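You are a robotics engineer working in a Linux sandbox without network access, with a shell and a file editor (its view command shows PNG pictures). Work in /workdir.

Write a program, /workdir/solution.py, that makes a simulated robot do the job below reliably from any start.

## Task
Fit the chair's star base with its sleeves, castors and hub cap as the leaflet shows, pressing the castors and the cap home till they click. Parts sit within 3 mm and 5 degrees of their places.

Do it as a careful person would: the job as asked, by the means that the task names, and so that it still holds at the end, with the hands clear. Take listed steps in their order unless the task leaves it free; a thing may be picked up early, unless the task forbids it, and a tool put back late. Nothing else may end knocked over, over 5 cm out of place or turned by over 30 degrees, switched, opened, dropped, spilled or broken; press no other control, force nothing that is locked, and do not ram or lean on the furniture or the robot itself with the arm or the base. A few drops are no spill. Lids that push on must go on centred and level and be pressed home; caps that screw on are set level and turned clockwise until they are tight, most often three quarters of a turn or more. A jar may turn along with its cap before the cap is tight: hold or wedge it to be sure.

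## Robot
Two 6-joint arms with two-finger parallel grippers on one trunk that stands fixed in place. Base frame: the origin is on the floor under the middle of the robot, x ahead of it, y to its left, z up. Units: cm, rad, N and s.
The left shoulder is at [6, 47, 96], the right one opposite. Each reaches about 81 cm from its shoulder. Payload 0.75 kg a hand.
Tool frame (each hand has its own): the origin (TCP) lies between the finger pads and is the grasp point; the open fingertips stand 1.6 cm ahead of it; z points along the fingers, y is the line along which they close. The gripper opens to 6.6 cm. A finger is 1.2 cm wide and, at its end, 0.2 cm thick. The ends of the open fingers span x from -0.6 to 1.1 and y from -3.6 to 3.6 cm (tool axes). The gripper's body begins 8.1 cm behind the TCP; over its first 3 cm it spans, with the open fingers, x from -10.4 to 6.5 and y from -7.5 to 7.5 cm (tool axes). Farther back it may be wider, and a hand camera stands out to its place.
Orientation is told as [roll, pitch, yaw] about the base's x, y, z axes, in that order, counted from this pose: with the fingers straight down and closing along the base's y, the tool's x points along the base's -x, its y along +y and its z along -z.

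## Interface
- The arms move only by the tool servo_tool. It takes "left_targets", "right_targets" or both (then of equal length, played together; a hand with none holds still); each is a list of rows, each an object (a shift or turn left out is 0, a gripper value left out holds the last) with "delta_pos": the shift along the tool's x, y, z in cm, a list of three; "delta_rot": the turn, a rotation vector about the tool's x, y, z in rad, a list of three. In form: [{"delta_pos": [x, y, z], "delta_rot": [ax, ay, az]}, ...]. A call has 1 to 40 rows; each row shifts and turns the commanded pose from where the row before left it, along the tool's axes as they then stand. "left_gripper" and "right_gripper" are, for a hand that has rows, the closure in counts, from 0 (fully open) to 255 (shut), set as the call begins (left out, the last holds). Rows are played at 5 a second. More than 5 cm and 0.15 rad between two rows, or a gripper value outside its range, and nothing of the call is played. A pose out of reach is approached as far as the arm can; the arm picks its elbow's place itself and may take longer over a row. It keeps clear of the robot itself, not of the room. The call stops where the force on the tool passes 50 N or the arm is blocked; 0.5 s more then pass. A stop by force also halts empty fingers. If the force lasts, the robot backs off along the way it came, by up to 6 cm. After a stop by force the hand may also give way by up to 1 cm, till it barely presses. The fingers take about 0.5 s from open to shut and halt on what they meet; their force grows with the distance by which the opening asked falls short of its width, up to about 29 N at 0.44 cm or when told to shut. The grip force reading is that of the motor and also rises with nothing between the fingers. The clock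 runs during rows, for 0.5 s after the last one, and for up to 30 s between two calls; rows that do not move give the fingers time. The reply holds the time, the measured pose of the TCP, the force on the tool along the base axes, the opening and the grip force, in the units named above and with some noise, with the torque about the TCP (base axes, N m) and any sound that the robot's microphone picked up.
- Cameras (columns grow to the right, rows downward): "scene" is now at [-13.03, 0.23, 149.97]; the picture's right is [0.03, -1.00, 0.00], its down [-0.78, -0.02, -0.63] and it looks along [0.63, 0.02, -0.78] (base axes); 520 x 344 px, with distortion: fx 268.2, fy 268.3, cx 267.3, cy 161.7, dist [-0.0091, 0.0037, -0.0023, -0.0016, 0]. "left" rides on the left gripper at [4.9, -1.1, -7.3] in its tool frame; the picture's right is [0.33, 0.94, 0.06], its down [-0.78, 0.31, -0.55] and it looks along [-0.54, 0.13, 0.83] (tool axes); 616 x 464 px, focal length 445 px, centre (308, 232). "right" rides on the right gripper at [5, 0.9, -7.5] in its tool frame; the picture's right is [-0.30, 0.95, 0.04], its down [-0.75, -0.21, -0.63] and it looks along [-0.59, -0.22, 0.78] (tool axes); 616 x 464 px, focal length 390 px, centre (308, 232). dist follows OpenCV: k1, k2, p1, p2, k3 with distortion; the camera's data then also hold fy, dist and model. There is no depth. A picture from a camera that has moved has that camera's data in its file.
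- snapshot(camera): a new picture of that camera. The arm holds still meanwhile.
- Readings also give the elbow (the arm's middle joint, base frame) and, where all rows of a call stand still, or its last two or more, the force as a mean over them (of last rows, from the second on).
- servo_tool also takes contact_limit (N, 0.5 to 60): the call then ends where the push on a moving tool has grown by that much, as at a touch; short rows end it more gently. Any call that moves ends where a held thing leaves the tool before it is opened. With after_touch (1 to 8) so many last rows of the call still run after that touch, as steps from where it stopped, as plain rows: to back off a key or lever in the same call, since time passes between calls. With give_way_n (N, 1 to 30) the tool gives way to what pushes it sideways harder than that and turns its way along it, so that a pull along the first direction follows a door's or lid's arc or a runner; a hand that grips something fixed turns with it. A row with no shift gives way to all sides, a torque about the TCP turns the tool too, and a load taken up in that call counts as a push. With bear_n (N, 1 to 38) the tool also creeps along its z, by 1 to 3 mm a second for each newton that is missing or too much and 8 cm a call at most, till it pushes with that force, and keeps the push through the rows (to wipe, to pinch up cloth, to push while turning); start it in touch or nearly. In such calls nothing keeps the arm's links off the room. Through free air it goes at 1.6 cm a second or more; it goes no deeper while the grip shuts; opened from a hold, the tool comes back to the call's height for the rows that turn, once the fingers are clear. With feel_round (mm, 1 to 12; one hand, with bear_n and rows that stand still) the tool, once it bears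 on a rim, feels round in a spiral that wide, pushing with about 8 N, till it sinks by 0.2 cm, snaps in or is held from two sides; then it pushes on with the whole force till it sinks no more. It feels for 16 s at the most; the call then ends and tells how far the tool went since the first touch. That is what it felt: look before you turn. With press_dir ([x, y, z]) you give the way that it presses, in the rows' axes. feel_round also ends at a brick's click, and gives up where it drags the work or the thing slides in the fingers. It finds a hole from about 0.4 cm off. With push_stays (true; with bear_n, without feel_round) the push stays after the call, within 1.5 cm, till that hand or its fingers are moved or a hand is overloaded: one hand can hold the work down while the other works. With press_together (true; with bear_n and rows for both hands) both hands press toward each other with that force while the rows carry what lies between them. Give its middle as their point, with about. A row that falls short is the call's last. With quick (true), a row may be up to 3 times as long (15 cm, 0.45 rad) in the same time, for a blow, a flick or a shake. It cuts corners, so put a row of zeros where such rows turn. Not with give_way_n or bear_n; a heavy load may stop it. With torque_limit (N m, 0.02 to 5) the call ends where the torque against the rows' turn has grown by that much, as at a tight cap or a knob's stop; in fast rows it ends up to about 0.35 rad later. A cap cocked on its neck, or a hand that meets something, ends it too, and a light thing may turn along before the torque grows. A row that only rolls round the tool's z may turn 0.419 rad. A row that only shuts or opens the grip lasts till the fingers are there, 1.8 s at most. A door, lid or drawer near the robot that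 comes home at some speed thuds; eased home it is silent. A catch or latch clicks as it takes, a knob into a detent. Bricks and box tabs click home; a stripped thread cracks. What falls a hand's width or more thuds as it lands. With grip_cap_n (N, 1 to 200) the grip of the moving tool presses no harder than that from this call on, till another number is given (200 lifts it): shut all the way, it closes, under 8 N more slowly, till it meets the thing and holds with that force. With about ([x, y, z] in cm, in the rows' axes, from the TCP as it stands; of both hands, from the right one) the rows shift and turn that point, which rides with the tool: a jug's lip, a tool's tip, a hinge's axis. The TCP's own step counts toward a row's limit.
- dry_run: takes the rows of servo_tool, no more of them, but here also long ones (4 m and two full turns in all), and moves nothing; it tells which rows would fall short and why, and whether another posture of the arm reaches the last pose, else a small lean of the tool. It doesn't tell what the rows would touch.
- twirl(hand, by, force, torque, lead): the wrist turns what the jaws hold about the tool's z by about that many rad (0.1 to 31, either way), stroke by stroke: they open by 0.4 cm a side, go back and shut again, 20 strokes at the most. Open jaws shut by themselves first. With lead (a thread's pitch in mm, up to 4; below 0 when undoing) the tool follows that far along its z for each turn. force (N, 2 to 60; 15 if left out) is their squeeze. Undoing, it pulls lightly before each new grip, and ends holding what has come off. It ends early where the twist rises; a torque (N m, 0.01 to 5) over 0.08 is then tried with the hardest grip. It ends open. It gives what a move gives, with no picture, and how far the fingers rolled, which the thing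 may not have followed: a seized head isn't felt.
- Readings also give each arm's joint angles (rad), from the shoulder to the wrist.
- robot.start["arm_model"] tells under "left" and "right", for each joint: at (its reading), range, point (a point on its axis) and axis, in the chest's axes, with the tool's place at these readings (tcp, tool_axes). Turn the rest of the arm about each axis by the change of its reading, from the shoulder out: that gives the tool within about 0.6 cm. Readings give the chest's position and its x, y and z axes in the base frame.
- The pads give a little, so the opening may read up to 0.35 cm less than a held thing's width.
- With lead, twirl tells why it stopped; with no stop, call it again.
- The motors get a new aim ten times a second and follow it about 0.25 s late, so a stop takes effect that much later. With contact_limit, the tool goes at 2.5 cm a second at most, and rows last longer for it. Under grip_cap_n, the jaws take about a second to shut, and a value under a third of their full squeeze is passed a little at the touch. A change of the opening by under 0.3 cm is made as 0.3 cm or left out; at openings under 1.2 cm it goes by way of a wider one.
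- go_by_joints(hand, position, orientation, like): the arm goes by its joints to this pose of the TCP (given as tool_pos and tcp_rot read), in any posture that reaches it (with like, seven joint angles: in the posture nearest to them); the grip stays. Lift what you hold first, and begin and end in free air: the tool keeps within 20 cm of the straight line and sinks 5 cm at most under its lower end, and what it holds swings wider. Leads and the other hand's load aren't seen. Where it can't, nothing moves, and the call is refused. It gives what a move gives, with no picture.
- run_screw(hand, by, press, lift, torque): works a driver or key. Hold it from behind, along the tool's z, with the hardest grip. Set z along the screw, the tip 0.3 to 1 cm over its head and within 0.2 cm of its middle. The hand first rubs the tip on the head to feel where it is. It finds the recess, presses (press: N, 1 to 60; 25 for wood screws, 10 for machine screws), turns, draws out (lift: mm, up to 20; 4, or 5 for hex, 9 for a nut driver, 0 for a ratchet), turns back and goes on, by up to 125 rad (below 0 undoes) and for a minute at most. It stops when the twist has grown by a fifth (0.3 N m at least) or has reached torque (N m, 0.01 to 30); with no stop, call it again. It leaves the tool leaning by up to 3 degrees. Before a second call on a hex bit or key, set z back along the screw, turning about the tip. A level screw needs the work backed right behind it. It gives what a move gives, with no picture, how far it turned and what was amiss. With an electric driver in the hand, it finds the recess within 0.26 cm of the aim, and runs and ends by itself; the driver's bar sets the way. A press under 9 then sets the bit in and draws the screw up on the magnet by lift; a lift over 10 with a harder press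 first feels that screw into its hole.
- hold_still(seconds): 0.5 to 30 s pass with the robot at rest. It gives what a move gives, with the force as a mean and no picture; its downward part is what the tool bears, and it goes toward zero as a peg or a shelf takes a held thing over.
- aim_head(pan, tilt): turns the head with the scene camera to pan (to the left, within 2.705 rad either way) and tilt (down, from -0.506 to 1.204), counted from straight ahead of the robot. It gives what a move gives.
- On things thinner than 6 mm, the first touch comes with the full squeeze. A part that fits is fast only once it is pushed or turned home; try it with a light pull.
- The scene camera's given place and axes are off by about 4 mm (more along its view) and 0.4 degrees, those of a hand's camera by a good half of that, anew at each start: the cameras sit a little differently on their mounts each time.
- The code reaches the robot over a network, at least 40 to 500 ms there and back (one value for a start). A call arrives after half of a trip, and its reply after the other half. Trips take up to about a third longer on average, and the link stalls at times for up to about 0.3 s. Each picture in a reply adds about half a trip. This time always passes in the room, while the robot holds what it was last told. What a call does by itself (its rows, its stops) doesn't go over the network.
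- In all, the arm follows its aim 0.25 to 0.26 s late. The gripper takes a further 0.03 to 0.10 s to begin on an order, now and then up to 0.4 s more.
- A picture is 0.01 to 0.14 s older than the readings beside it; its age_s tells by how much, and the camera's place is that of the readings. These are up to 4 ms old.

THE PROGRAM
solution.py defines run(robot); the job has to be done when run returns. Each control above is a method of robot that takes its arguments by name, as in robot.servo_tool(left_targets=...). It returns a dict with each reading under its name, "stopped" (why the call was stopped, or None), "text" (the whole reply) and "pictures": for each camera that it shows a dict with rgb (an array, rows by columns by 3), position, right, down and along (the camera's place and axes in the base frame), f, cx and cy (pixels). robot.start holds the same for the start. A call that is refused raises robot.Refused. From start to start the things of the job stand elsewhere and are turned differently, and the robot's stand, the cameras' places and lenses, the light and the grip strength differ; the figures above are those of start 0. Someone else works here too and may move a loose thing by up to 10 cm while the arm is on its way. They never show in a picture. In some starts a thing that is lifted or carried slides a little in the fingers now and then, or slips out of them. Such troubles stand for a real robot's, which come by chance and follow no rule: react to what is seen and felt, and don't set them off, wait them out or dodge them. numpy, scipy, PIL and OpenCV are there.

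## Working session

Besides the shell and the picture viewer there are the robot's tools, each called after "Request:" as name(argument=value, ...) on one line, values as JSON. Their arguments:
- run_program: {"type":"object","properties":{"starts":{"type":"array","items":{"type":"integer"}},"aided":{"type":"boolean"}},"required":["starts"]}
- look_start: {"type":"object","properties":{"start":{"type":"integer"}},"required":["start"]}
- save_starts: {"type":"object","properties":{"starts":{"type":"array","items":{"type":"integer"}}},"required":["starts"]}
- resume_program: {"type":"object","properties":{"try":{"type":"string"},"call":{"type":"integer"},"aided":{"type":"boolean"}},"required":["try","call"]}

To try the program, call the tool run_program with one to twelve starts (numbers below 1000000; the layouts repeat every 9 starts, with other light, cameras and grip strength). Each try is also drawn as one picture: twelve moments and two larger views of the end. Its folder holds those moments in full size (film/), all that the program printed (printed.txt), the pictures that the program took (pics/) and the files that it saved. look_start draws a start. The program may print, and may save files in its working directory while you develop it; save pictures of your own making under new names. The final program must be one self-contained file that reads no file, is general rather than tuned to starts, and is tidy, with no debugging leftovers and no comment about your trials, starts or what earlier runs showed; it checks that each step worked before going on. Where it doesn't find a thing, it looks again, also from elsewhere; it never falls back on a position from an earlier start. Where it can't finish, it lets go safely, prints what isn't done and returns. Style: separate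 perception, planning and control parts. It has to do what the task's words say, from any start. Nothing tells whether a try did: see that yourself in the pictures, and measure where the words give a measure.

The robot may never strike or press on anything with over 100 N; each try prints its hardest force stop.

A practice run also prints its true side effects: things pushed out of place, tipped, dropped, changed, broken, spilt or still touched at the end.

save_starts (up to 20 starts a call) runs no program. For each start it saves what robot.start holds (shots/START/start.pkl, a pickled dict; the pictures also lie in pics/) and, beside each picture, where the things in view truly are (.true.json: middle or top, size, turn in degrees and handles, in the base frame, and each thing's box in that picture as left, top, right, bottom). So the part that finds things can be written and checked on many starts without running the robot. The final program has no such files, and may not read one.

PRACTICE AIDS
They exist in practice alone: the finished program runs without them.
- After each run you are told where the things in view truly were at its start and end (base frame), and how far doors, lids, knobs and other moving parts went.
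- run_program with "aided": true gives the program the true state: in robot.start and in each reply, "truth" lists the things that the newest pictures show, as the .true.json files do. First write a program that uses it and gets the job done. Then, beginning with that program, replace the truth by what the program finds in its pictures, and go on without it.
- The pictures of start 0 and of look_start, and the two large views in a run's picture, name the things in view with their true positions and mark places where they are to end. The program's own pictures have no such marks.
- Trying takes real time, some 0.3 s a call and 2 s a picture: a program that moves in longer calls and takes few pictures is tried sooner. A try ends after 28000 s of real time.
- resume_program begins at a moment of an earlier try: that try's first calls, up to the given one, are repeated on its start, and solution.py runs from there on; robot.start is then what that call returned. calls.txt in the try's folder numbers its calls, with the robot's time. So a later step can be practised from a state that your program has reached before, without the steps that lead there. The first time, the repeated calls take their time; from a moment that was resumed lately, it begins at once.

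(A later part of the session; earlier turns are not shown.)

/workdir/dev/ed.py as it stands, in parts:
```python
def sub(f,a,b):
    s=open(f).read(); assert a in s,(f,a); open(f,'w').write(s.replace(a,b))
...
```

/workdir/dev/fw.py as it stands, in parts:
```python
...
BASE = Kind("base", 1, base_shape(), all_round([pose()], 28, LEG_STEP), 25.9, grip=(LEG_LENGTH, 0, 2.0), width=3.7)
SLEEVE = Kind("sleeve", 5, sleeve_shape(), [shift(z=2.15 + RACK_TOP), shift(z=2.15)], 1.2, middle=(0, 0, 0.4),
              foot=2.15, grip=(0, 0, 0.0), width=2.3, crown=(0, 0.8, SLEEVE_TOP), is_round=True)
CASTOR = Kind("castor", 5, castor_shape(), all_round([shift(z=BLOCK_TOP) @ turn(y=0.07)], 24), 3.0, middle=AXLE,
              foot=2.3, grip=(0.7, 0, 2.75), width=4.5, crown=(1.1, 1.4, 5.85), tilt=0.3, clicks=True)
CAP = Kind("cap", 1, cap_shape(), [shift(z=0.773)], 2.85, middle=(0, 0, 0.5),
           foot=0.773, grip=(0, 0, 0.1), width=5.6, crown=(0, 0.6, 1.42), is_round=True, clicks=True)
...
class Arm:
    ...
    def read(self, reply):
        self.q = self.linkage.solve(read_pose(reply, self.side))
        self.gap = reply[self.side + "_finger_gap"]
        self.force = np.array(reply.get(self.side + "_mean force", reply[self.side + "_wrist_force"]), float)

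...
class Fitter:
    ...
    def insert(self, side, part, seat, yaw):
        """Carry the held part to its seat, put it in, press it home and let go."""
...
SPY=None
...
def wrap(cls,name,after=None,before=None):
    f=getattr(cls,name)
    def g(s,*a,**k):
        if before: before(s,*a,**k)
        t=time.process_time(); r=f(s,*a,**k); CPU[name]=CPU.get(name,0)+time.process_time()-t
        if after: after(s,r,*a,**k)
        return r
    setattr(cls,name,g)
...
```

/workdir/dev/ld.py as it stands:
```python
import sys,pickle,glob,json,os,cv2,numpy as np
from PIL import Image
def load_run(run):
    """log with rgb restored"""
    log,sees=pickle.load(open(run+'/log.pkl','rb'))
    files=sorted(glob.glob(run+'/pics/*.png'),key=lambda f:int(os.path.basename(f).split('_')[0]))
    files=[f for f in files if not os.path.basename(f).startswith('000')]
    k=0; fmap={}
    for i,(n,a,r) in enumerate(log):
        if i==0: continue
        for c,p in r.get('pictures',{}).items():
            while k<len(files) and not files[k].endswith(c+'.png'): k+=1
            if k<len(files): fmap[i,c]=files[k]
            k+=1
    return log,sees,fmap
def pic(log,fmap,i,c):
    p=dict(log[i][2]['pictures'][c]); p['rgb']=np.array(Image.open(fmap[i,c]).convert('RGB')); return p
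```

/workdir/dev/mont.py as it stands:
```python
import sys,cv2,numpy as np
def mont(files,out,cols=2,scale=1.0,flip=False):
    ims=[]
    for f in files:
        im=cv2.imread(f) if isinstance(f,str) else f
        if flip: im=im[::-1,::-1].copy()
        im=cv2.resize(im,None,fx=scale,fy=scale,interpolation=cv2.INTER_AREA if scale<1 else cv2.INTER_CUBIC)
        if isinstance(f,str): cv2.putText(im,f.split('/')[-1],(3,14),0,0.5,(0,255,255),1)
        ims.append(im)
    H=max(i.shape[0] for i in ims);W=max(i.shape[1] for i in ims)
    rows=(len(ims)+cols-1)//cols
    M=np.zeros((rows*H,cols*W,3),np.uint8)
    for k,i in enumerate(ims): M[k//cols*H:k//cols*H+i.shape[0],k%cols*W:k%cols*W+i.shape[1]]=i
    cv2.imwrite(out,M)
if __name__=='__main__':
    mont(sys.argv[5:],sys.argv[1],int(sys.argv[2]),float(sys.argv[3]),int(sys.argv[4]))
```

```bash
cd /workdir && sed -n 476,560p runs/012_start1/printed.txt | cut -c1-260; cat dev/trace.py dev/b.sh dev/sh.py dev/ed.py
```

```text
[390 809s] HOME castor of leg 1 [0.04 0.03 0.17] lean 1.3
[391 815s]    right 16 to [ 28.  -42.  101.5] err [ 0.08  0.01 -0.07] rot 0.3  F [ 0.  0. -3.] gap 6.61
[391 815s] GRASP hub cap [38.41 51.52 74.82] tilt 26 yaw 120 seat yaw -44
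[392 821s]    left 24 to [42.8 45.4 78.8] err [-0.16 -0.06 -0.13] rot 0.2  F [ 1. -0.  2.] gap 6.61
[393 821s]    see cap table left NO 0.49 235 step [-0.04  0.   -0.18] [0.4 0.7 0. ] at [38.4  51.52 74.3 ] yaw -0.0 
[394 824s]    left 3 to [42.6 45.3 81.7] err [ 0.   -0.06  0.03] rot 0.3  F [ 0.  0. -3.] gap 6.61
[395 830s]    left 22 to [25.  46.8 95.3] err [-0.09 -0.08  0.07] rot 0.4  F [ 5. -1.  0.] gap 6.61
[396 830s]    see cap table left ok 0.98 171 step [ 0.02  0.01 -0.09] [-0.1  0.3  0. ] at [38.22 51.53 74.22] yaw -0.0 
hub cap: the part is not where it was; trying again
[396 830s] GRASP hub cap [38.22 51.53 74.73] tilt 26 yaw 120 seat yaw -44
[397 837s]    left 23 to [42.6 45.4 78.8] err [-0.18 -0.05 -0.16] rot 0.1  F [ 1. -0.  2.] gap 6.61
[398 837s]    see cap table left NO 0.53 238 step [ 0.17 -0.01 -0.78] [ 0.4  0.3 -0. ] at [38.22 51.53 74.22] yaw -0.0 
[399 840s]    left 4 to [42.5 45.4 81.6] err [ 0.05 -0.05 -0.04] rot 0.2  F [-0.  0. -3.] gap 6.61
[400 846s]    left 22 to [24.8 46.8 95.3] err [-0.06  0.02  0.02] rot 0.4  F [ 4. -1. -0.] gap 6.61
[401 846s]    see cap table left ok 0.96 171 step [ 0.01  0.02 -0.07] [-0.2  0.3  0. ] at [38.25 51.55 74.24] yaw -0.0 
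hub cap: the part is not where it was; trying again
[401 846s] GRASP hub cap [38.25 51.55 74.76] tilt 26 yaw 120 seat yaw -44
[402 853s]    left 23 to [42.6 45.4 78.8] err [-0.26  0.02 -0.31] rot 0.5  F [-1. -0.  2.] gap 6.61
[403 853s]    see cap table left NO 0.51 241 step [ 0.22 -0.06 -0.72] [1.  0.1 0. ] at [38.25 51.55 74.24] yaw -0.0 
[404 856s]    left 3 to [42.4 45.4 81.5] err [ 0.2  -0.06  0.33] rot 0.5  F [ 2. -1. -3.] gap 6.61
[405 861s]    left 22 to [24.9 46.8 95.3] err [-0.05 -0.08  0.17] rot 0.3  F [ 4. -1. -0.] gap 6.61
[406 861s]    see cap table left ok 0.97 169 step [ 0.01 -0.   -0.11] [-0.1  0.2 -0. ] at [38.3  51.55 74.19] yaw -0.0 
hub cap: the part is not where it was; trying again
[406 861s] GRASP hub cap [38.3  51.55 74.71] tilt 26 yaw 120 seat yaw -44
[407 868s]    left 23 to [42.7 45.4 78.7] err [-0.16  0.09 -0.17] rot 0.2  F [ 1. -1.  2.] gap 6.61
[408 868s]    see cap table left NO 0.49 240 step [ 0.16 -0.05 -0.7 ] [0.6 0.  0. ] at [38.3  51.55 74.19] yaw -0.0 
[409 871s]    left 3 to [42.5 45.5 81.6] err [ 0.02 -0.07  0.01] rot 0.3  F [-0.  0. -4.] gap 6.61
[410 877s]    left 22 to [24.9 46.9 95.3] err [-0.1   0.04  0.08] rot 0.1  F [ 4. -0. -0.] gap 6.61
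[411 877s]    see cap table left ok 0.98 171 step [-0.02 -0.02 -0.04] [-0.1  0.3  0. ] at [38.31 51.54 74.28] yaw -0.0 
hub cap: the part is not where it was; trying again
[411 877s] GRASP hub cap [38.31 51.54 74.79] tilt 26 yaw 120 seat yaw -44
[412 884s]    left 23 to [42.7 45.4 78.8] err [-0.1   0.02 -0.26] rot 0.1  F [ 1. -0.  2.] gap 6.61
[413 884s]    see cap table left ok 0.71 233 step [0.06 0.05 0.06] [-0.2 -0.2 -0. ] at [38.35 51.59 74.31] yaw -0.0 
[414 888s]    left 11 to [38.5 51.4 79.4] err [0.   0.08 0.  ] rot 0.2  F [ 5. -1. -3.] gap 6.61
[415 888s]    see cap table left ok 0.91 303 step [-0.02 -0.03  0.05] [-0.1 -0.1 -0. ] at [38.31 51.56 74.35] yaw -0.0 
[416 891s]    left 5 to [38.4 51.4 76.1] err [-0.27  0.07 -0.18] rot 0.8  F [-4.  0.  2.] gap 6.61
[417 891s]    see cap table left ok 0.63 300 step [-0.01  0.01 -0.01] [-0. -0. -0.] at [38.3  51.57 74.34] yaw -0.0 
[418 894s]    left 1 to [38.4 51.4 76.1] err [ 0.08 -0.05 -0.08] rot 0.3  F [ 2.  0. -3.] gap 6.61
[419 894s]    see cap table left ok 0.68 302 step [0.   0.   0.03] [-0. -0.  0.] at [38.31 51.57 74.37] yaw -0.0 
[421 898s]    left 6 to [38.5 51.3 80. ] err [ 0.22 -0.03  0.15] rot 0.7  F [ 2.  0. -4.] gap 5.66
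[422 898s]    see cap hand left ok 0.71 296 step [-0.08 -0.   -0.1 ] [-1.2 -0.7 -0.4] at [38.56 51.51 78.41] yaw -0.4 local [0.46 0.07 1.76] up [-27.06  -0.13]
[423 906s]    left 31 to [52.1  2.  86.5] err [-0.07  0.09 -0.26] rot 0.1  F [ 1. -1.  2.] gap 5.66
[424 906s]    see cap hand left ok 0.68 299 step [ 0.    0.02 -0.02] [ 0.3 -0.3  0.1] at [52.33  1.83 84.45] yaw -164.3 local [0.45 0.06 1.79] up [-26.97   0.19]
[424 906s]    see base table left ok 0.96 303 step [-0.05 -0.06  0.18] [-0.1  0.2 -0.2] at [52.38  1.8  73.5 ] yaw 180.0 
[425 909s]    left 1 to [52.  2. 85.] err [-0.05  0.14 -0.3 ] rot 0.6  F [ 1. -0.  2.] gap 5.66
[426 911s]    left 3 to [52.   2.  83.3] err [ 0.02  0.2  -0.32] rot 0.6  F [ 1. -0.  2.] gap 5.66
[427 911s]    see cap hand left ok 0.62 305 step [0.01 0.   0.01] [ 0.2 -0.   0. ] at [52.39  1.98 81.24] yaw -164.1 local [0.45 0.05 1.78] up [-26.81   0.29]
[427 911s]    see base table left ok 0.89 297 step [-0.04  0.01 -0.03] [-0.1  0.1  0.1] at [52.36  1.76 73.49] yaw -179.9 
[428 914s]    left 2 to [52.  2. 82.] err [-0.02  0.14 -0.25] rot 0.5  F [1. 0. 1.] gap 5.66
[429 915s]    left 1 to [52.  2. 82.] err [-0.14  0.03 -0.47] rot 0.3  F [ 4. -4. -1.] gap 5.66
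[430 917s]    left 1 to [52.  2. 82.] err [-0.18 -0.02 -0.39] rot 0.3  F [ 0. -1. -4.] gap 5.66
[431 919s]    left 4 to [52.   2.  80.7] err [-0.01  0.    0.16] rot 0.2 push 2.0 F [-0. -0.  2.] gap 5.66
[432 919s]    see cap hand left ok 0.7 303 step [-0.   -0.03  0.01] [-0.4  0.3 -0.1] at [52.33  1.79 79.13] yaw -164.4 local [0.47 0.07 1.76] up [-27.03  -0.11]
[432 919s] HEIGHT 0.22 hub cap tip [-0.03  0.03]
[433 921s]    left 1 to [52.   2.  80.8] err [-0.02  0.09 -0.17] rot 0.4 push 6 F [-2.  0.  2.] gap 5.66
[434 923s]    left 3 to [52.   2.  80.8] err [-0.09  0.18 -0.18] rot 0.7 push 14 F [ 10. -10.   8.] gap 5.66
[435 925s]    left 3 to [52.   2.  80.8] err [-0.33  0.47 -0.19] rot 1.6 push 22 F [ 9. -8. 14.] gap 5.66
[436 927s]    left 3 to [52.   2.  80.8] err [-0.46  0.62 -0.23] rot 2.1 push 30 F [10. -9. 26.] gap 5.66
[437 929s]    left 3 to [52.   2.  80.8] err [-0.5   0.69 -0.23] rot 2.5 push 38 F [ 16. -16.  34.] gap 5.66
[438 930s]    left 3 to [52.   2.  80.8] err [ 0.15 -0.14  0.58] rot 0.3  F [-6.  5.  1.] gap 5.66
[440 934s]    left 5 to [52.2  1.8 85.4] err [ 0.19 -0.17  0.39] rot 0.5  F [ 2. -1. -2.] gap 6.61
[441 937s]    left 5 to [46.4  6.6 83.2] err [ 0.13 -0.17  0.28] rot 0.2  F [ 5. -5. -2.] gap 6.61
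[442 937s]    see base table left ok 0.67 321 step [ 0.23 -0.29 -0.02] [-0.  -0.1  0.4] at [52.17  2.   73.49] yaw -179.5 
[442 937s]    see cap base left ok 0.65 255 step [-0.05  0.11  0.32] [5.3 4.4 0. ] at [52.25  1.91 79.25] yaw -163.7 local [-0.08  0.09  5.76] up [ 5.61 -3.85]
[443 941s]    left 10 to [52.   2.2 83.6] err [ 0.1  -0.13  0.61] rot 0.5  F [-6.  6.  1.] gap 1.22
[444 944s]    left 8 to [52.   2.2 82. ] err [-0.19  0.19  0.27] rot 0.5 push 6 F [-4.  3. 12.] gap 1.22
[445 946s]    left 3 to [52.   2.2 82. ] err [-0.19  0.19  0.26] rot 0.7 push 14 F [ 0. -1. 13.] gap 1.22
[446 948s]    left 3 to [52.   2.2 82. ] err [-0.22  0.22  0.25] rot 0.9 push 22 F [ 6. -7. 22.] gap 1.22
[447 950s]    left 3 to [52.   2.2 82. ] err [-0.34  0.42  0.23] rot 1.5 push 30 F [ 15. -17.  31.] gap 1.22
[448 952s]    left 3 to [52.   2.2 82. ] err [-0.45  0.6   0.18] rot 2.2 push 38 F [ 12. -15.  40.] gap 1.22
[449 953s]   !! servo_tool stopped in row 4 (left hand): the force on the tool passed its limit at 55 N (the readings are from after the stop); the commanded pose is now the measured one stops so far: 1, the hardest at 55 N stopped in row 4 (left hand): the fo
[449 953s]    left 3 to [52.   2.2 82. ] err [-0.62  0.75  0.26] rot 2.8 push 44 F [-4.  3.  6.] gap 1.22
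[450 955s]   !! servo_tool  stops so far: 1, the hardest at 55 N
[450 955s]    left 3 to [52.   2.2 82. ] err [ 0.18 -0.14  0.82] rot 1.0  F [-3.  3.  2.] gap 1.22
[451 957s]   !! servo_tool  stops so far: 1, the hardest at 55 N
[451 957s]    left 4 to [52.1  2.1 86.8] err [ 0.06 -0.01 -0.11] rot 0.4  F [ 1. -0. -3.] gap 1.22
[452 959s]   !! servo_tool  stops so far: 1, the hardest at 55 N
[452 959s]    left 5 to [46.2  6.8 83.2] err [-0.02 -0.02 -0.2 ] rot 0.6  F [ 5. -4. -2.] gap 6.57
[453 959s]    see base table left ok 0.64 362 step [ 0.3  -0.42 -0.01] [-0.  -0.1 -0. ] at [51.91  2.38 73.49] yaw -179.6 
[453 959s]    see cap base left NO 0.44 246 step [-0.05  0.17  0.22] [4.6 2.7 0. ] at [51.91  2.38 78.92] yaw -164.0 local [0.   0.   5.42] up [0. 0.]
[454 962s]   !! servo_tool  stops so far: 1, the hardest at 55 N
[454 962s]    left 3 to [46.2  6.7 86.1] err [ 0.12 -0.14 -0.01] rot 0.6  F [ 0. -0. -3.] gap 6.57
[455 963s]   !! go_by_joints  stops so far: 1, the hardest at 55 N
[456 966s]   !! servo_tool  stops so far: 1, the hardest at 55 N
[456 966s]    left 8 to [40.  10.1 95.3] err [-0.1  -0.01  0.12] rot 0.2  F [-5.  6. -1.] gap 6.57

# ---- tracing
def wrap(cls,name,after=None,before=None):
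    f=getattr(cls,name)
    def g(s,*a,**k):
        if before: before(s,*a,**k)
        t=time.process_time(); r=f(s,*a,**k); CPU[name]=CPU.get(name,0)+time.process_time()-t
        if after: after(s,r,*a,**k)
        return r
    setattr(cls,name,g)
CPU={}
NAMES={'sleeve':'castor sleeve','castor':'twin castor','cap':'hub cap','base':'star base'}
def _see(w,ok,th,view,*a):
    s=SPY.sees[-1]; s['kind']=th.kind.name; s['ok']=ok; W=w.where(th,view.joints); ex=''
    s['carrier']='hand' if th.carrier in SIDES else 'table' if th.carrier is None else 'base'
    if th.carrier is not None: L=w.local(th); ex=f'local {L[:3,3]} up {np.degrees(np.arcsin(L[:2,2]))}'
    say('   see',th.kind.name,s['carrier'],view.camera,'ok' if ok else 'NO',round(s['support'],2),s['count'],'step',s['step'][:3],np.degrees(s['step'][3:]).round(1),'at',W[:3,3],'yaw %.1f'%np.degrees(heading(W[:,0])),ex)
wrap(World,'see',_see)
wrap(World,'see_fingers',lambda w,r,v: say('   fingers',round(SPY.sees[-1]['support'],2),w.belief['mount',v.camera][:3]))
def _call(rig,r,control,**k):
    e=extra(r)
    if r['stopped'] or e: say('  !!',control,r['stopped'] or '',*e)
wrap(Rig,'call',_call)
def _follow(rig,r,paths,push=0.0,**k):
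    for s,p in paths.items():
        T=rig.tool(s); g=p[-1]; say('  ',s,len(p),'to',g[:3,3].round(1),'err',T[:3,3]-g[:3,3],'rot %.1f'%np.degrees(np.linalg.norm(step_between(g,T)[3:])),f'push {push}' if push else '','F',rig.arms[s].force.round(0),'gap',rig.arms[s].gap)
wrap(Rig,'follow',_follow)
wrap(Planner,'grasp',lambda p,g,side,part,seat: say('GRASP',seat.name,p.world.middle(part),'tilt %.0f'%np.degrees(np.pi-lean(g.hold)),'yaw %.0f'%np.degrees(heading(-(p.world.where(part)@g.hold)[:,0])),'seat yaw %.0f'%np.degrees(g.yaw)))
wrap(Planner,'working_pose',lambda p,f: say('WORKING',f[:3,3],np.degrees(heading(f[:,0])),'hub',p.world.middle(p.world.base),'size',p.world.size,[(t.kind.name,p.world.middle(t).round(1).tolist()) for t in p.world.things]))
wrap(Planner,'turning_hold',lambda p,h,side,*a: say('HOLD',side,'tilt %.0f'%np.degrees(np.pi-lean(h))))
wrap(Fitter,'height_over',lambda f,h,part,seat: say('HEIGHT %.2f'%h,seat.name,'tip',(moved(f.world.where(part,f.rig.joints()),[0,0,-part.kind.foot*f.world.size])-f.planner.seat_point(seat))[:2]))
wrap(Fitter,'make_sure',lambda f,r,side,part,seat,*a: say('HOME',seat.name,f.world.local(part)[:3,3]-f.world.sized(seat.point),'lean %.1f'%np.degrees(lean(f.world.local(part)))))
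wrap(Fitter,'turn_base',None,lambda f,*a: say('TURN',*a))
wrap(World,'sightings'); wrap(Rig,'look')
_run=run
def run(robot):
    spied(robot,_run); print('cpu',{k:round(v) for k,v in CPU.items() if v>2})
cd /workdir; cat src/[1-8]*.py > dev/final.py; cat dev/final.py dev/debug.py dev/trace.py $@ > dev/fw.py; cp dev/fw.py solution.py; python3 -c "import solution"
"""sh.py run cols scale calls... : montage of the pictures of these calls, with matched outlines"""
import sys; sys.path.insert(0,'/workdir/dev')
from ld import *
from mont import mont
run=glob.glob('/workdir/runs/'+sys.argv[1])[0]; log,sees,fmap=load_run(run); ims=[]; want=[]
for a in sys.argv[4:]:
    if '-' in a: want+=list(range(int(a.split('-')[0]),int(a.split('-')[1])+1))
    else: want.append(int(a))
for i in want:
    for (j,c),f in fmap.items():
        if j!=i: continue
        im=cv2.imread(f); im=(255*(im/255.)**.8).astype(np.uint8); txt=f'{i} {c}'
        for s in sees:
            if s['call']==i and not os.environ.get('RAW'):
                txt+=' %.2f'%s['support']
                for p in s['pixels']: cv2.circle(im,tuple(np.rint(p).astype(int).tolist()),1,(0,255,0) if s['support']>.6 else (0,0,255),-1)
        if c!='scene': im=im[::-1,::-1].copy()
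        cv2.putText(im,txt,(4,20),0,.7,(0,255,255),2); ims.append(im)
mont(ims,'/workdir/tmp/m1.png',int(sys.argv[2]),float(sys.argv[3]))
def sub(f,a,b):
    s=open(f).read(); assert a in s,(f,a); open(f,'w').write(s.replace(a,b))
def between(f,a,b,new):
    s=open(f).read(); i=s.index(a); j=s.index(b,i) if b else len(s); open(f,'w').write(s[:i]+new+s[j:])
G,H,V,B,P,C,L,J=['/workdir/src/'+n+'.py' for n in('10_geometry','20_shapes','30_vision','35_belief','50_planning','60_control','70_scout','80_job')]
```

```bash
cd /workdir && python3 dev/sh.py '012*' 3 1.0 393 396 413 417 432 442 453 457 && cp tmp/m1.png tmp/m2.png && RAW=1 python3 dev/sh.py '012*' 3 1.0 393 417 427 432 442 453
```

```text
(no output)
```

View /workdir/tmp/m2.png

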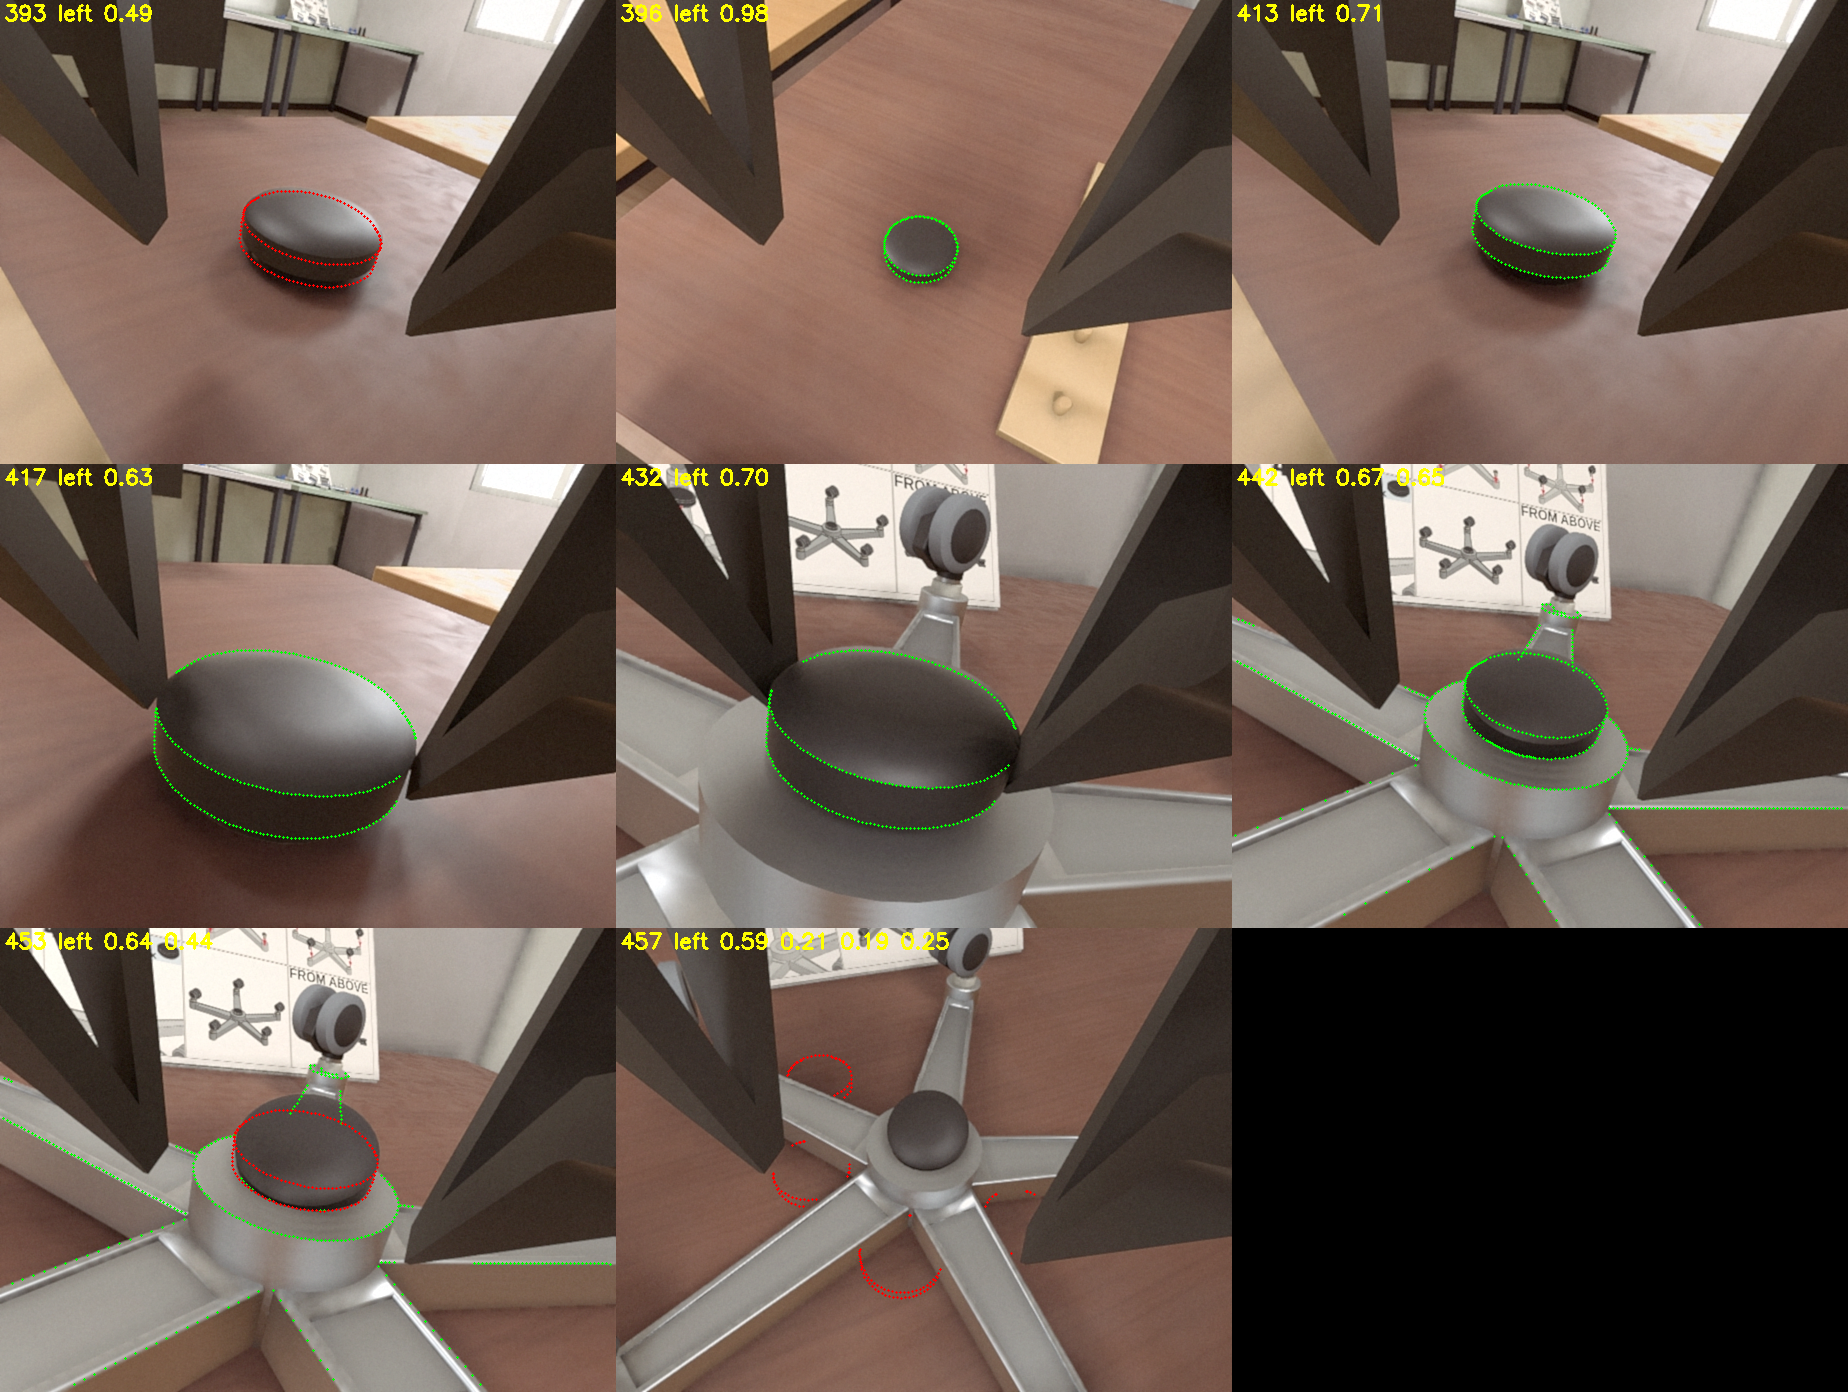

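View /workdir/tmp/m1.png

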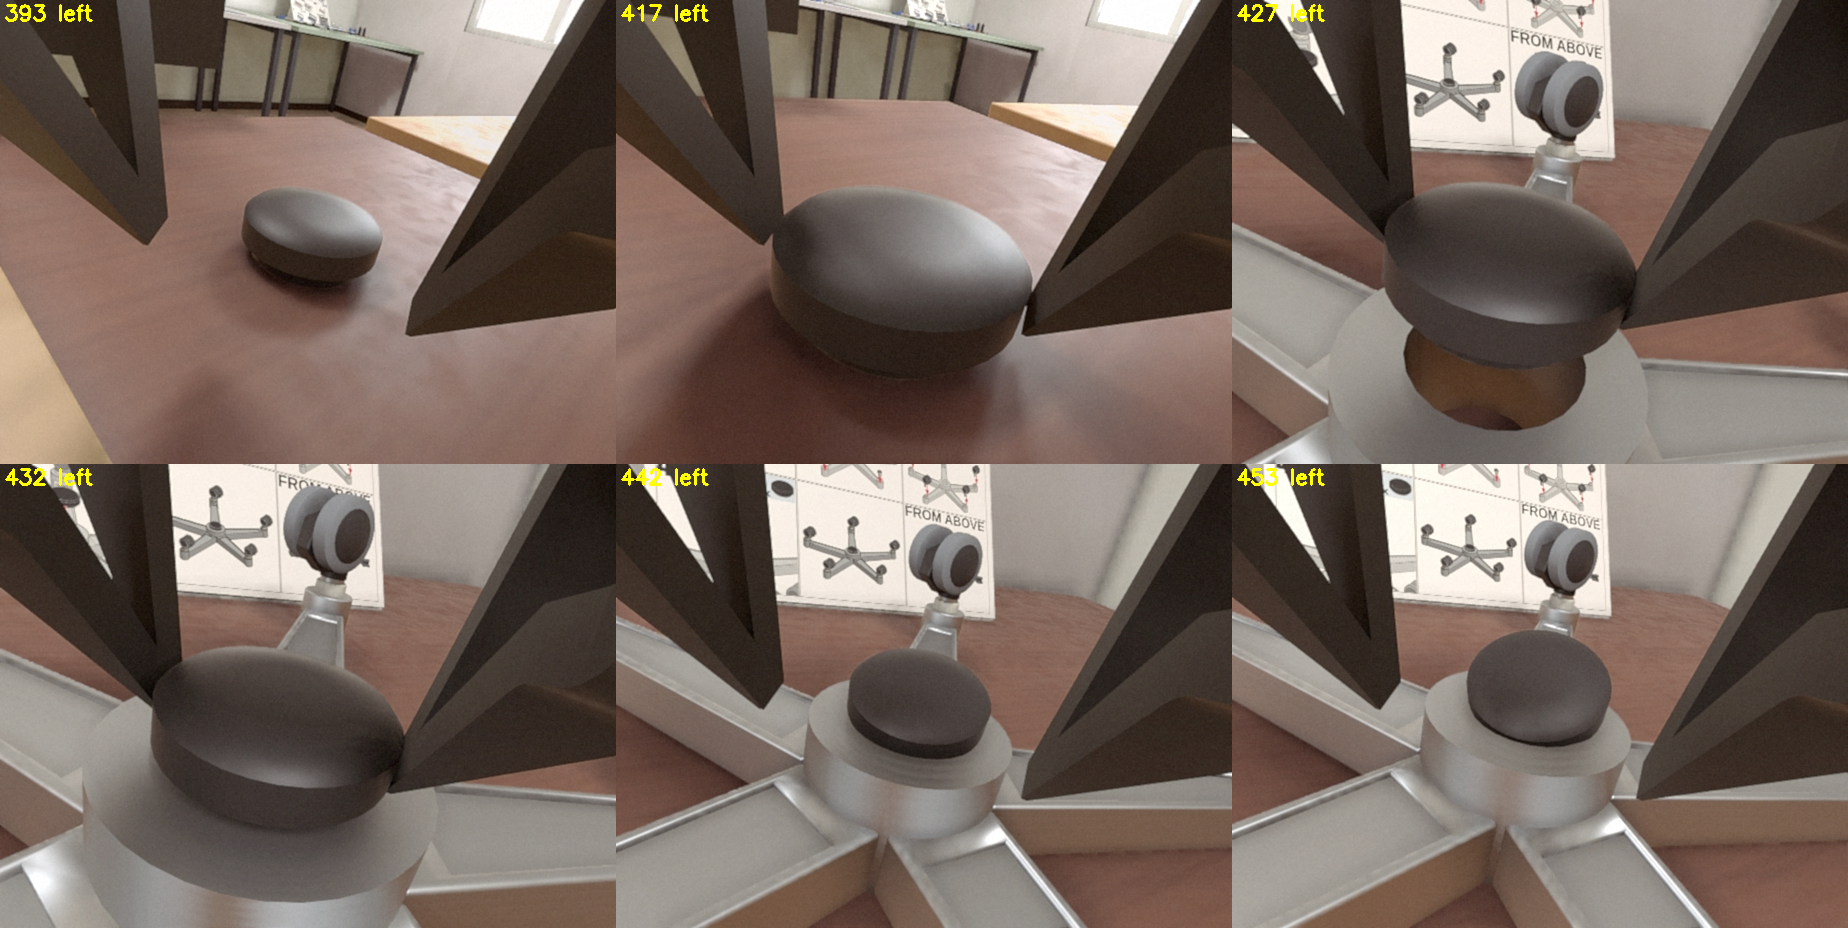

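```bash
cd /workdir && cat dev/debug.py dev/ld.py dev/xb.sh dev/fr.py; ls dev runs runs/012_start1
```

```text
# ---- development wrapper
import pickle, time, traceback
np.set_printoptions(suppress=True, precision=2, linewidth=200)
class Spy:
    def __init__(s, robot): s.r=robot; s.start=robot.start; s.Refused=robot.Refused; s.log=[('start',{},robot.start)]; s.last=robot.start; s.truth=robot.start.get('truth'); s.sees=[]
    def __getattr__(s, name):
        def f(**k):
            r=getattr(s.r,name)(**k)
            small=dict(r); small['pictures']={c:{**p,'rgb':None} for c,p in r.get('pictures',{}).items()}
            s.log.append((name,k,small)); s.truth=r.get('truth')
            if 't' in r: s.last=r
            return r
        return f
SPY=None
KNOWN=('t:','_tool_pos','_tcp_rot','_wrist_force','_ft_torque','_finger_gap','_grasp_force','_joint angles','_elbow','joints allow','chest ','head pan','_mean force')
def extra(r): return [l for l in r['text'].split('\n') if not (l.startswith('t:') or any(k in l.split(':')[0] for k in KNOWN[1:]))]
def say(*a): print(f'[{len(SPY.log)-1} {SPY.last["t"]:.0f}s]',*a)
_match=match
def match(view,shape,frame,doubt,screens=()):
    m=_match(view,shape,frame,doubt,screens)
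    if SPY is not None:
        o=outline_of(view,shape,frame@nudge(m.step),screens,4.0)
        SPY.sees.append(dict(call=getattr(view,'call',None),camera=view.camera,n=len(shape),frame=frame,doubt=doubt,step=m.step,support=m.support,count=m.count,pixels=o.pixels.astype(np.float32)))
    return m
_vinit=View.__init__
def _v(s,*a):
    _vinit(s,*a); s.call=len(SPY.log)-1 if SPY else None
View.__init__=_v
def spied(robot,body):
    global SPY
    SPY=Spy(robot)
    try: body(SPY)
    except Exception: print(traceback.format_exc()[-1500:])
    finally: pickle.dump((SPY.log,SPY.sees),open('log.pkl','wb'))
import sys,pickle,glob,json,os,cv2,numpy as np
from PIL import Image
def load_run(run):
    """log with rgb restored"""
    log,sees=pickle.load(open(run+'/log.pkl','rb'))
    files=sorted(glob.glob(run+'/pics/*.png'),key=lambda f:int(os.path.basename(f).split('_')[0]))
    files=[f for f in files if not os.path.basename(f).startswith('000')]
    k=0; fmap={}
    for i,(n,a,r) in enumerate(log):
        if i==0: continue
        for c,p in r.get('pictures',{}).items():
            while k<len(files) and not files[k].endswith(c+'.png'): k+=1
            if k<len(files): fmap[i,c]=files[k]
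            k+=1
    return log,sees,fmap
def pic(log,fmap,i,c):
    p=dict(log[i][2]['pictures'][c]); p['rgb']=np.array(Image.open(fmap[i,c]).convert('RGB')); return p
cd /workdir/src; cat 10_geometry.py 20_shapes.py 30_vision.py 35_belief.py 60_control.py ../dev/debug.py ../dev/x0.py > ../dev/fw.py; (cat ../dev/fw.py; cd ../dev; cat $@) > ../solution.py; python3 -m py_compile ../solution.py
import sys; sys.path.insert(0,'dev')
from fw import *
def table(run):
    log=pickle.load(open(run+'/log.pkl','rb')); log=log[0] if isinstance(log,tuple) else log
    st=log[0][2]; L={s:Linkage(st['arm_model'][s],st['chest position']) for s in SIDES}; aim={s:None for s in SIDES}; qp={s:L[s].solve(read_pose(st,s)) for s in SIDES}; out=[]
    for n,a,r in log[1:]:
        if n=='go_by_joints': aim[a['hand']]=pose(a['position'],Rotation.from_euler('xyz',a['orientation']).as_matrix())@DOWN
        if n=='servo_tool':
            for s in SIDES:
                if s+'_targets' in a and aim[s] is not None:
                    for row in a[s+'_targets']: aim[s]=aim[s]@nudge(np.r_[row.get('delta_pos',[0,0,0]),row.get('delta_rot',[0,0,0])])
                    if r['stopped'] or 'out of reach' in r['text'] or 'bear_n' in a: aim[s]=None; continue
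                    q=L[s].solve(read_pose(r,s)); T=L[s].forward(q); fr=L[s].frames(q)
                    out.append(np.r_[s=='left',q,q-qp[s],L[s].solve(aim[s])-q,L[s].overhang(q)])
        if 't' in r: qp={s:L[s].solve(read_pose(r,s)) for s in SIDES}
    return np.array(out)
if __name__=='__main__':
    A=table(sys.argv[1]); im=np.full((900,1500,3),255,np.uint8)
    for j in range(6):
        ox,oy=j%3*500,j//3*450; sc=[25,4,10,25,20,25][j]
        cv2.line(im,(ox,oy+225),(ox+480,oy+225),(0,0,0)); cv2.putText(im,f'j{j} grid 5mrad',(ox+5,oy+15),0,.5,(0,0,0))
        for g in range(-50,51,5):
            if abs(g*sc)<220: cv2.line(im,(ox,oy+225-g*sc),(ox+480,oy+225-g*sc),(200,200,200))
        for a in A:
            d=a[7+j]
            if abs(d)<.0007: continue
            cv2.circle(im,(int(ox+a[19]*800),int(oy+225-np.clip(a[13+j]*1000*sc,-220,220))),4 if abs(d)>.01 else 2,(0,0,255) if d>0 else (255,0,0),-1 if a[0] else 1)
    cv2.imwrite('tmp/m2.png',im)
dev:
b.sh
base0.py
crop.py
debug.py
e1.py
e2.py
e3.py
e4.py
ed.py
final.py
fit1.py
fit1b.py
fit1c.py
fr.py
fw.py
kin0.py
ld.py
mont.py
sh.py
t1.py
t2.py
t3.py
t4.py
t5.py
t6.py
t7.py
t8.py
t8b.py
t8c.py
trace.py
vis0.py
x0.py
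x1.py
x2.py
xb.sh
xp.py

runs:
002_start1
005_start1
006_start1
007_start1
008_start1
008_start12
008_start4
009_start1
010_start1
011_start1
012_start1

runs/012_start1:
calls.txt
film
film.png
log.pkl
pics
printed.txt
solution.py
```

```bash
cd /workdir && python3 - <<'E'
import sys; sys.path.insert(0,'dev')
from ed import *
sub('dev/debug.py',"'head pan','_mean force')","'head pan','_mean force','stops so far')")
s=open('dev/trace.py').read()
s=s.replace("_run=run\n",'''KINDS={k.name:k for k in (BASE,SLEEVE,CASTOR,CAP)}
class _P(pickle.Pickler):
    def persistent_id(s,o):
        if isinstance(o,Kind): return 'kind '+o.name
        if isinstance(o,Spy): return 'robot'
        if isinstance(o,type) and globals().get(o.__name__) is o and o.__module__==__name__: return 'class '+o.__name__
class _U(pickle.Unpickler):
    def persistent_load(s,i): return SPY if i=='robot' else KINDS[i[5:]] if i.startswith('kind') else globals()[i[6:]]
def checkpoint(f,*a):
    try:
        with open(f'ck_{len(SPY.log)-1}.pkl','wb') as h: _P(h).dump((f,a))
    except Exception as e: print('no checkpoint',e)
def restore(path): return _U(open(path,'rb')).load()
wrap(Fitter,'fit',None,checkpoint); wrap(Fitter,'turn_base',None,checkpoint); wrap(Fitter,'insert',None,checkpoint)
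_run=run
''')
open('dev/trace.py','w').write(s)
E
cat > dev/replay.py <<'E'
"""replay.py run : run dev/fw.py offline on the logged replies of a run (writes checkpoints into tmp/replay)"""
import sys,os; sys.path.insert(0,'/workdir/dev')
from ld import *
import fw
run=glob.glob('/workdir/runs/'+sys.argv[1])[0]; log,sees,fmap=load_run(run)
class Fake:
    start=log[0][2]; i=0
    class Refused(Exception): pass
    def __getattr__(s,name):
        def f(**k):
            s.i+=1; n,a,r=log[s.i]; assert n==name,(s.i,n,name); r=dict(r)
            if name=='snapshot': r['pictures']={c:pic(log,fmap,s.i,c) for c in r['pictures']}
            return r
        return f
os.makedirs('/workdir/tmp/replay',exist_ok=True); os.chdir('/workdir/tmp/replay'); fw.run(Fake())
E
bash dev/b.sh && time python3 dev/replay.py '012*' > tmp/replay.txt; diff <(grep HOME tmp/replay.txt) <(grep HOME runs/012_start1/printed.txt); tail -3 tmp/replay.txt; ls tmp/replay; python3 dev/fr.py runs/012_start1
```

```text
[465 986s]    right 3 to [ 28.  -42.  101.5] err [ 0.19  0.02 -0.15] rot 0.4  F [ 0. -0.  2.] gap 6.61
Not done: hub cap
cpu {'look': 3, 'sightings': 21, 'see': 54, 'grasp': 8, 'make_sure': 6, 'insert': 26, 'fit': 40, 'turn_base': 20}
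ck_111.pkl
ck_119.pkl
ck_133.pkl
ck_151.pkl
ck_159.pkl
ck_174.pkl
ck_182.pkl
ck_199.pkl
ck_210.pkl
ck_227.pkl
ck_245.pkl
ck_253.pkl
ck_269.pkl
ck_287.pkl
ck_297.pkl
ck_31.pkl
ck_323.pkl
ck_341.pkl
ck_349.pkl
ck_365.pkl
ck_375.pkl
ck_39.pkl
ck_391.pkl
ck_421.pkl
ck_53.pkl
ck_71.pkl
ck_79.pkl
ck_93.pkl
log.pkl
real	0m50.579s
user	1m32.184s
sys	0m0.390s
```

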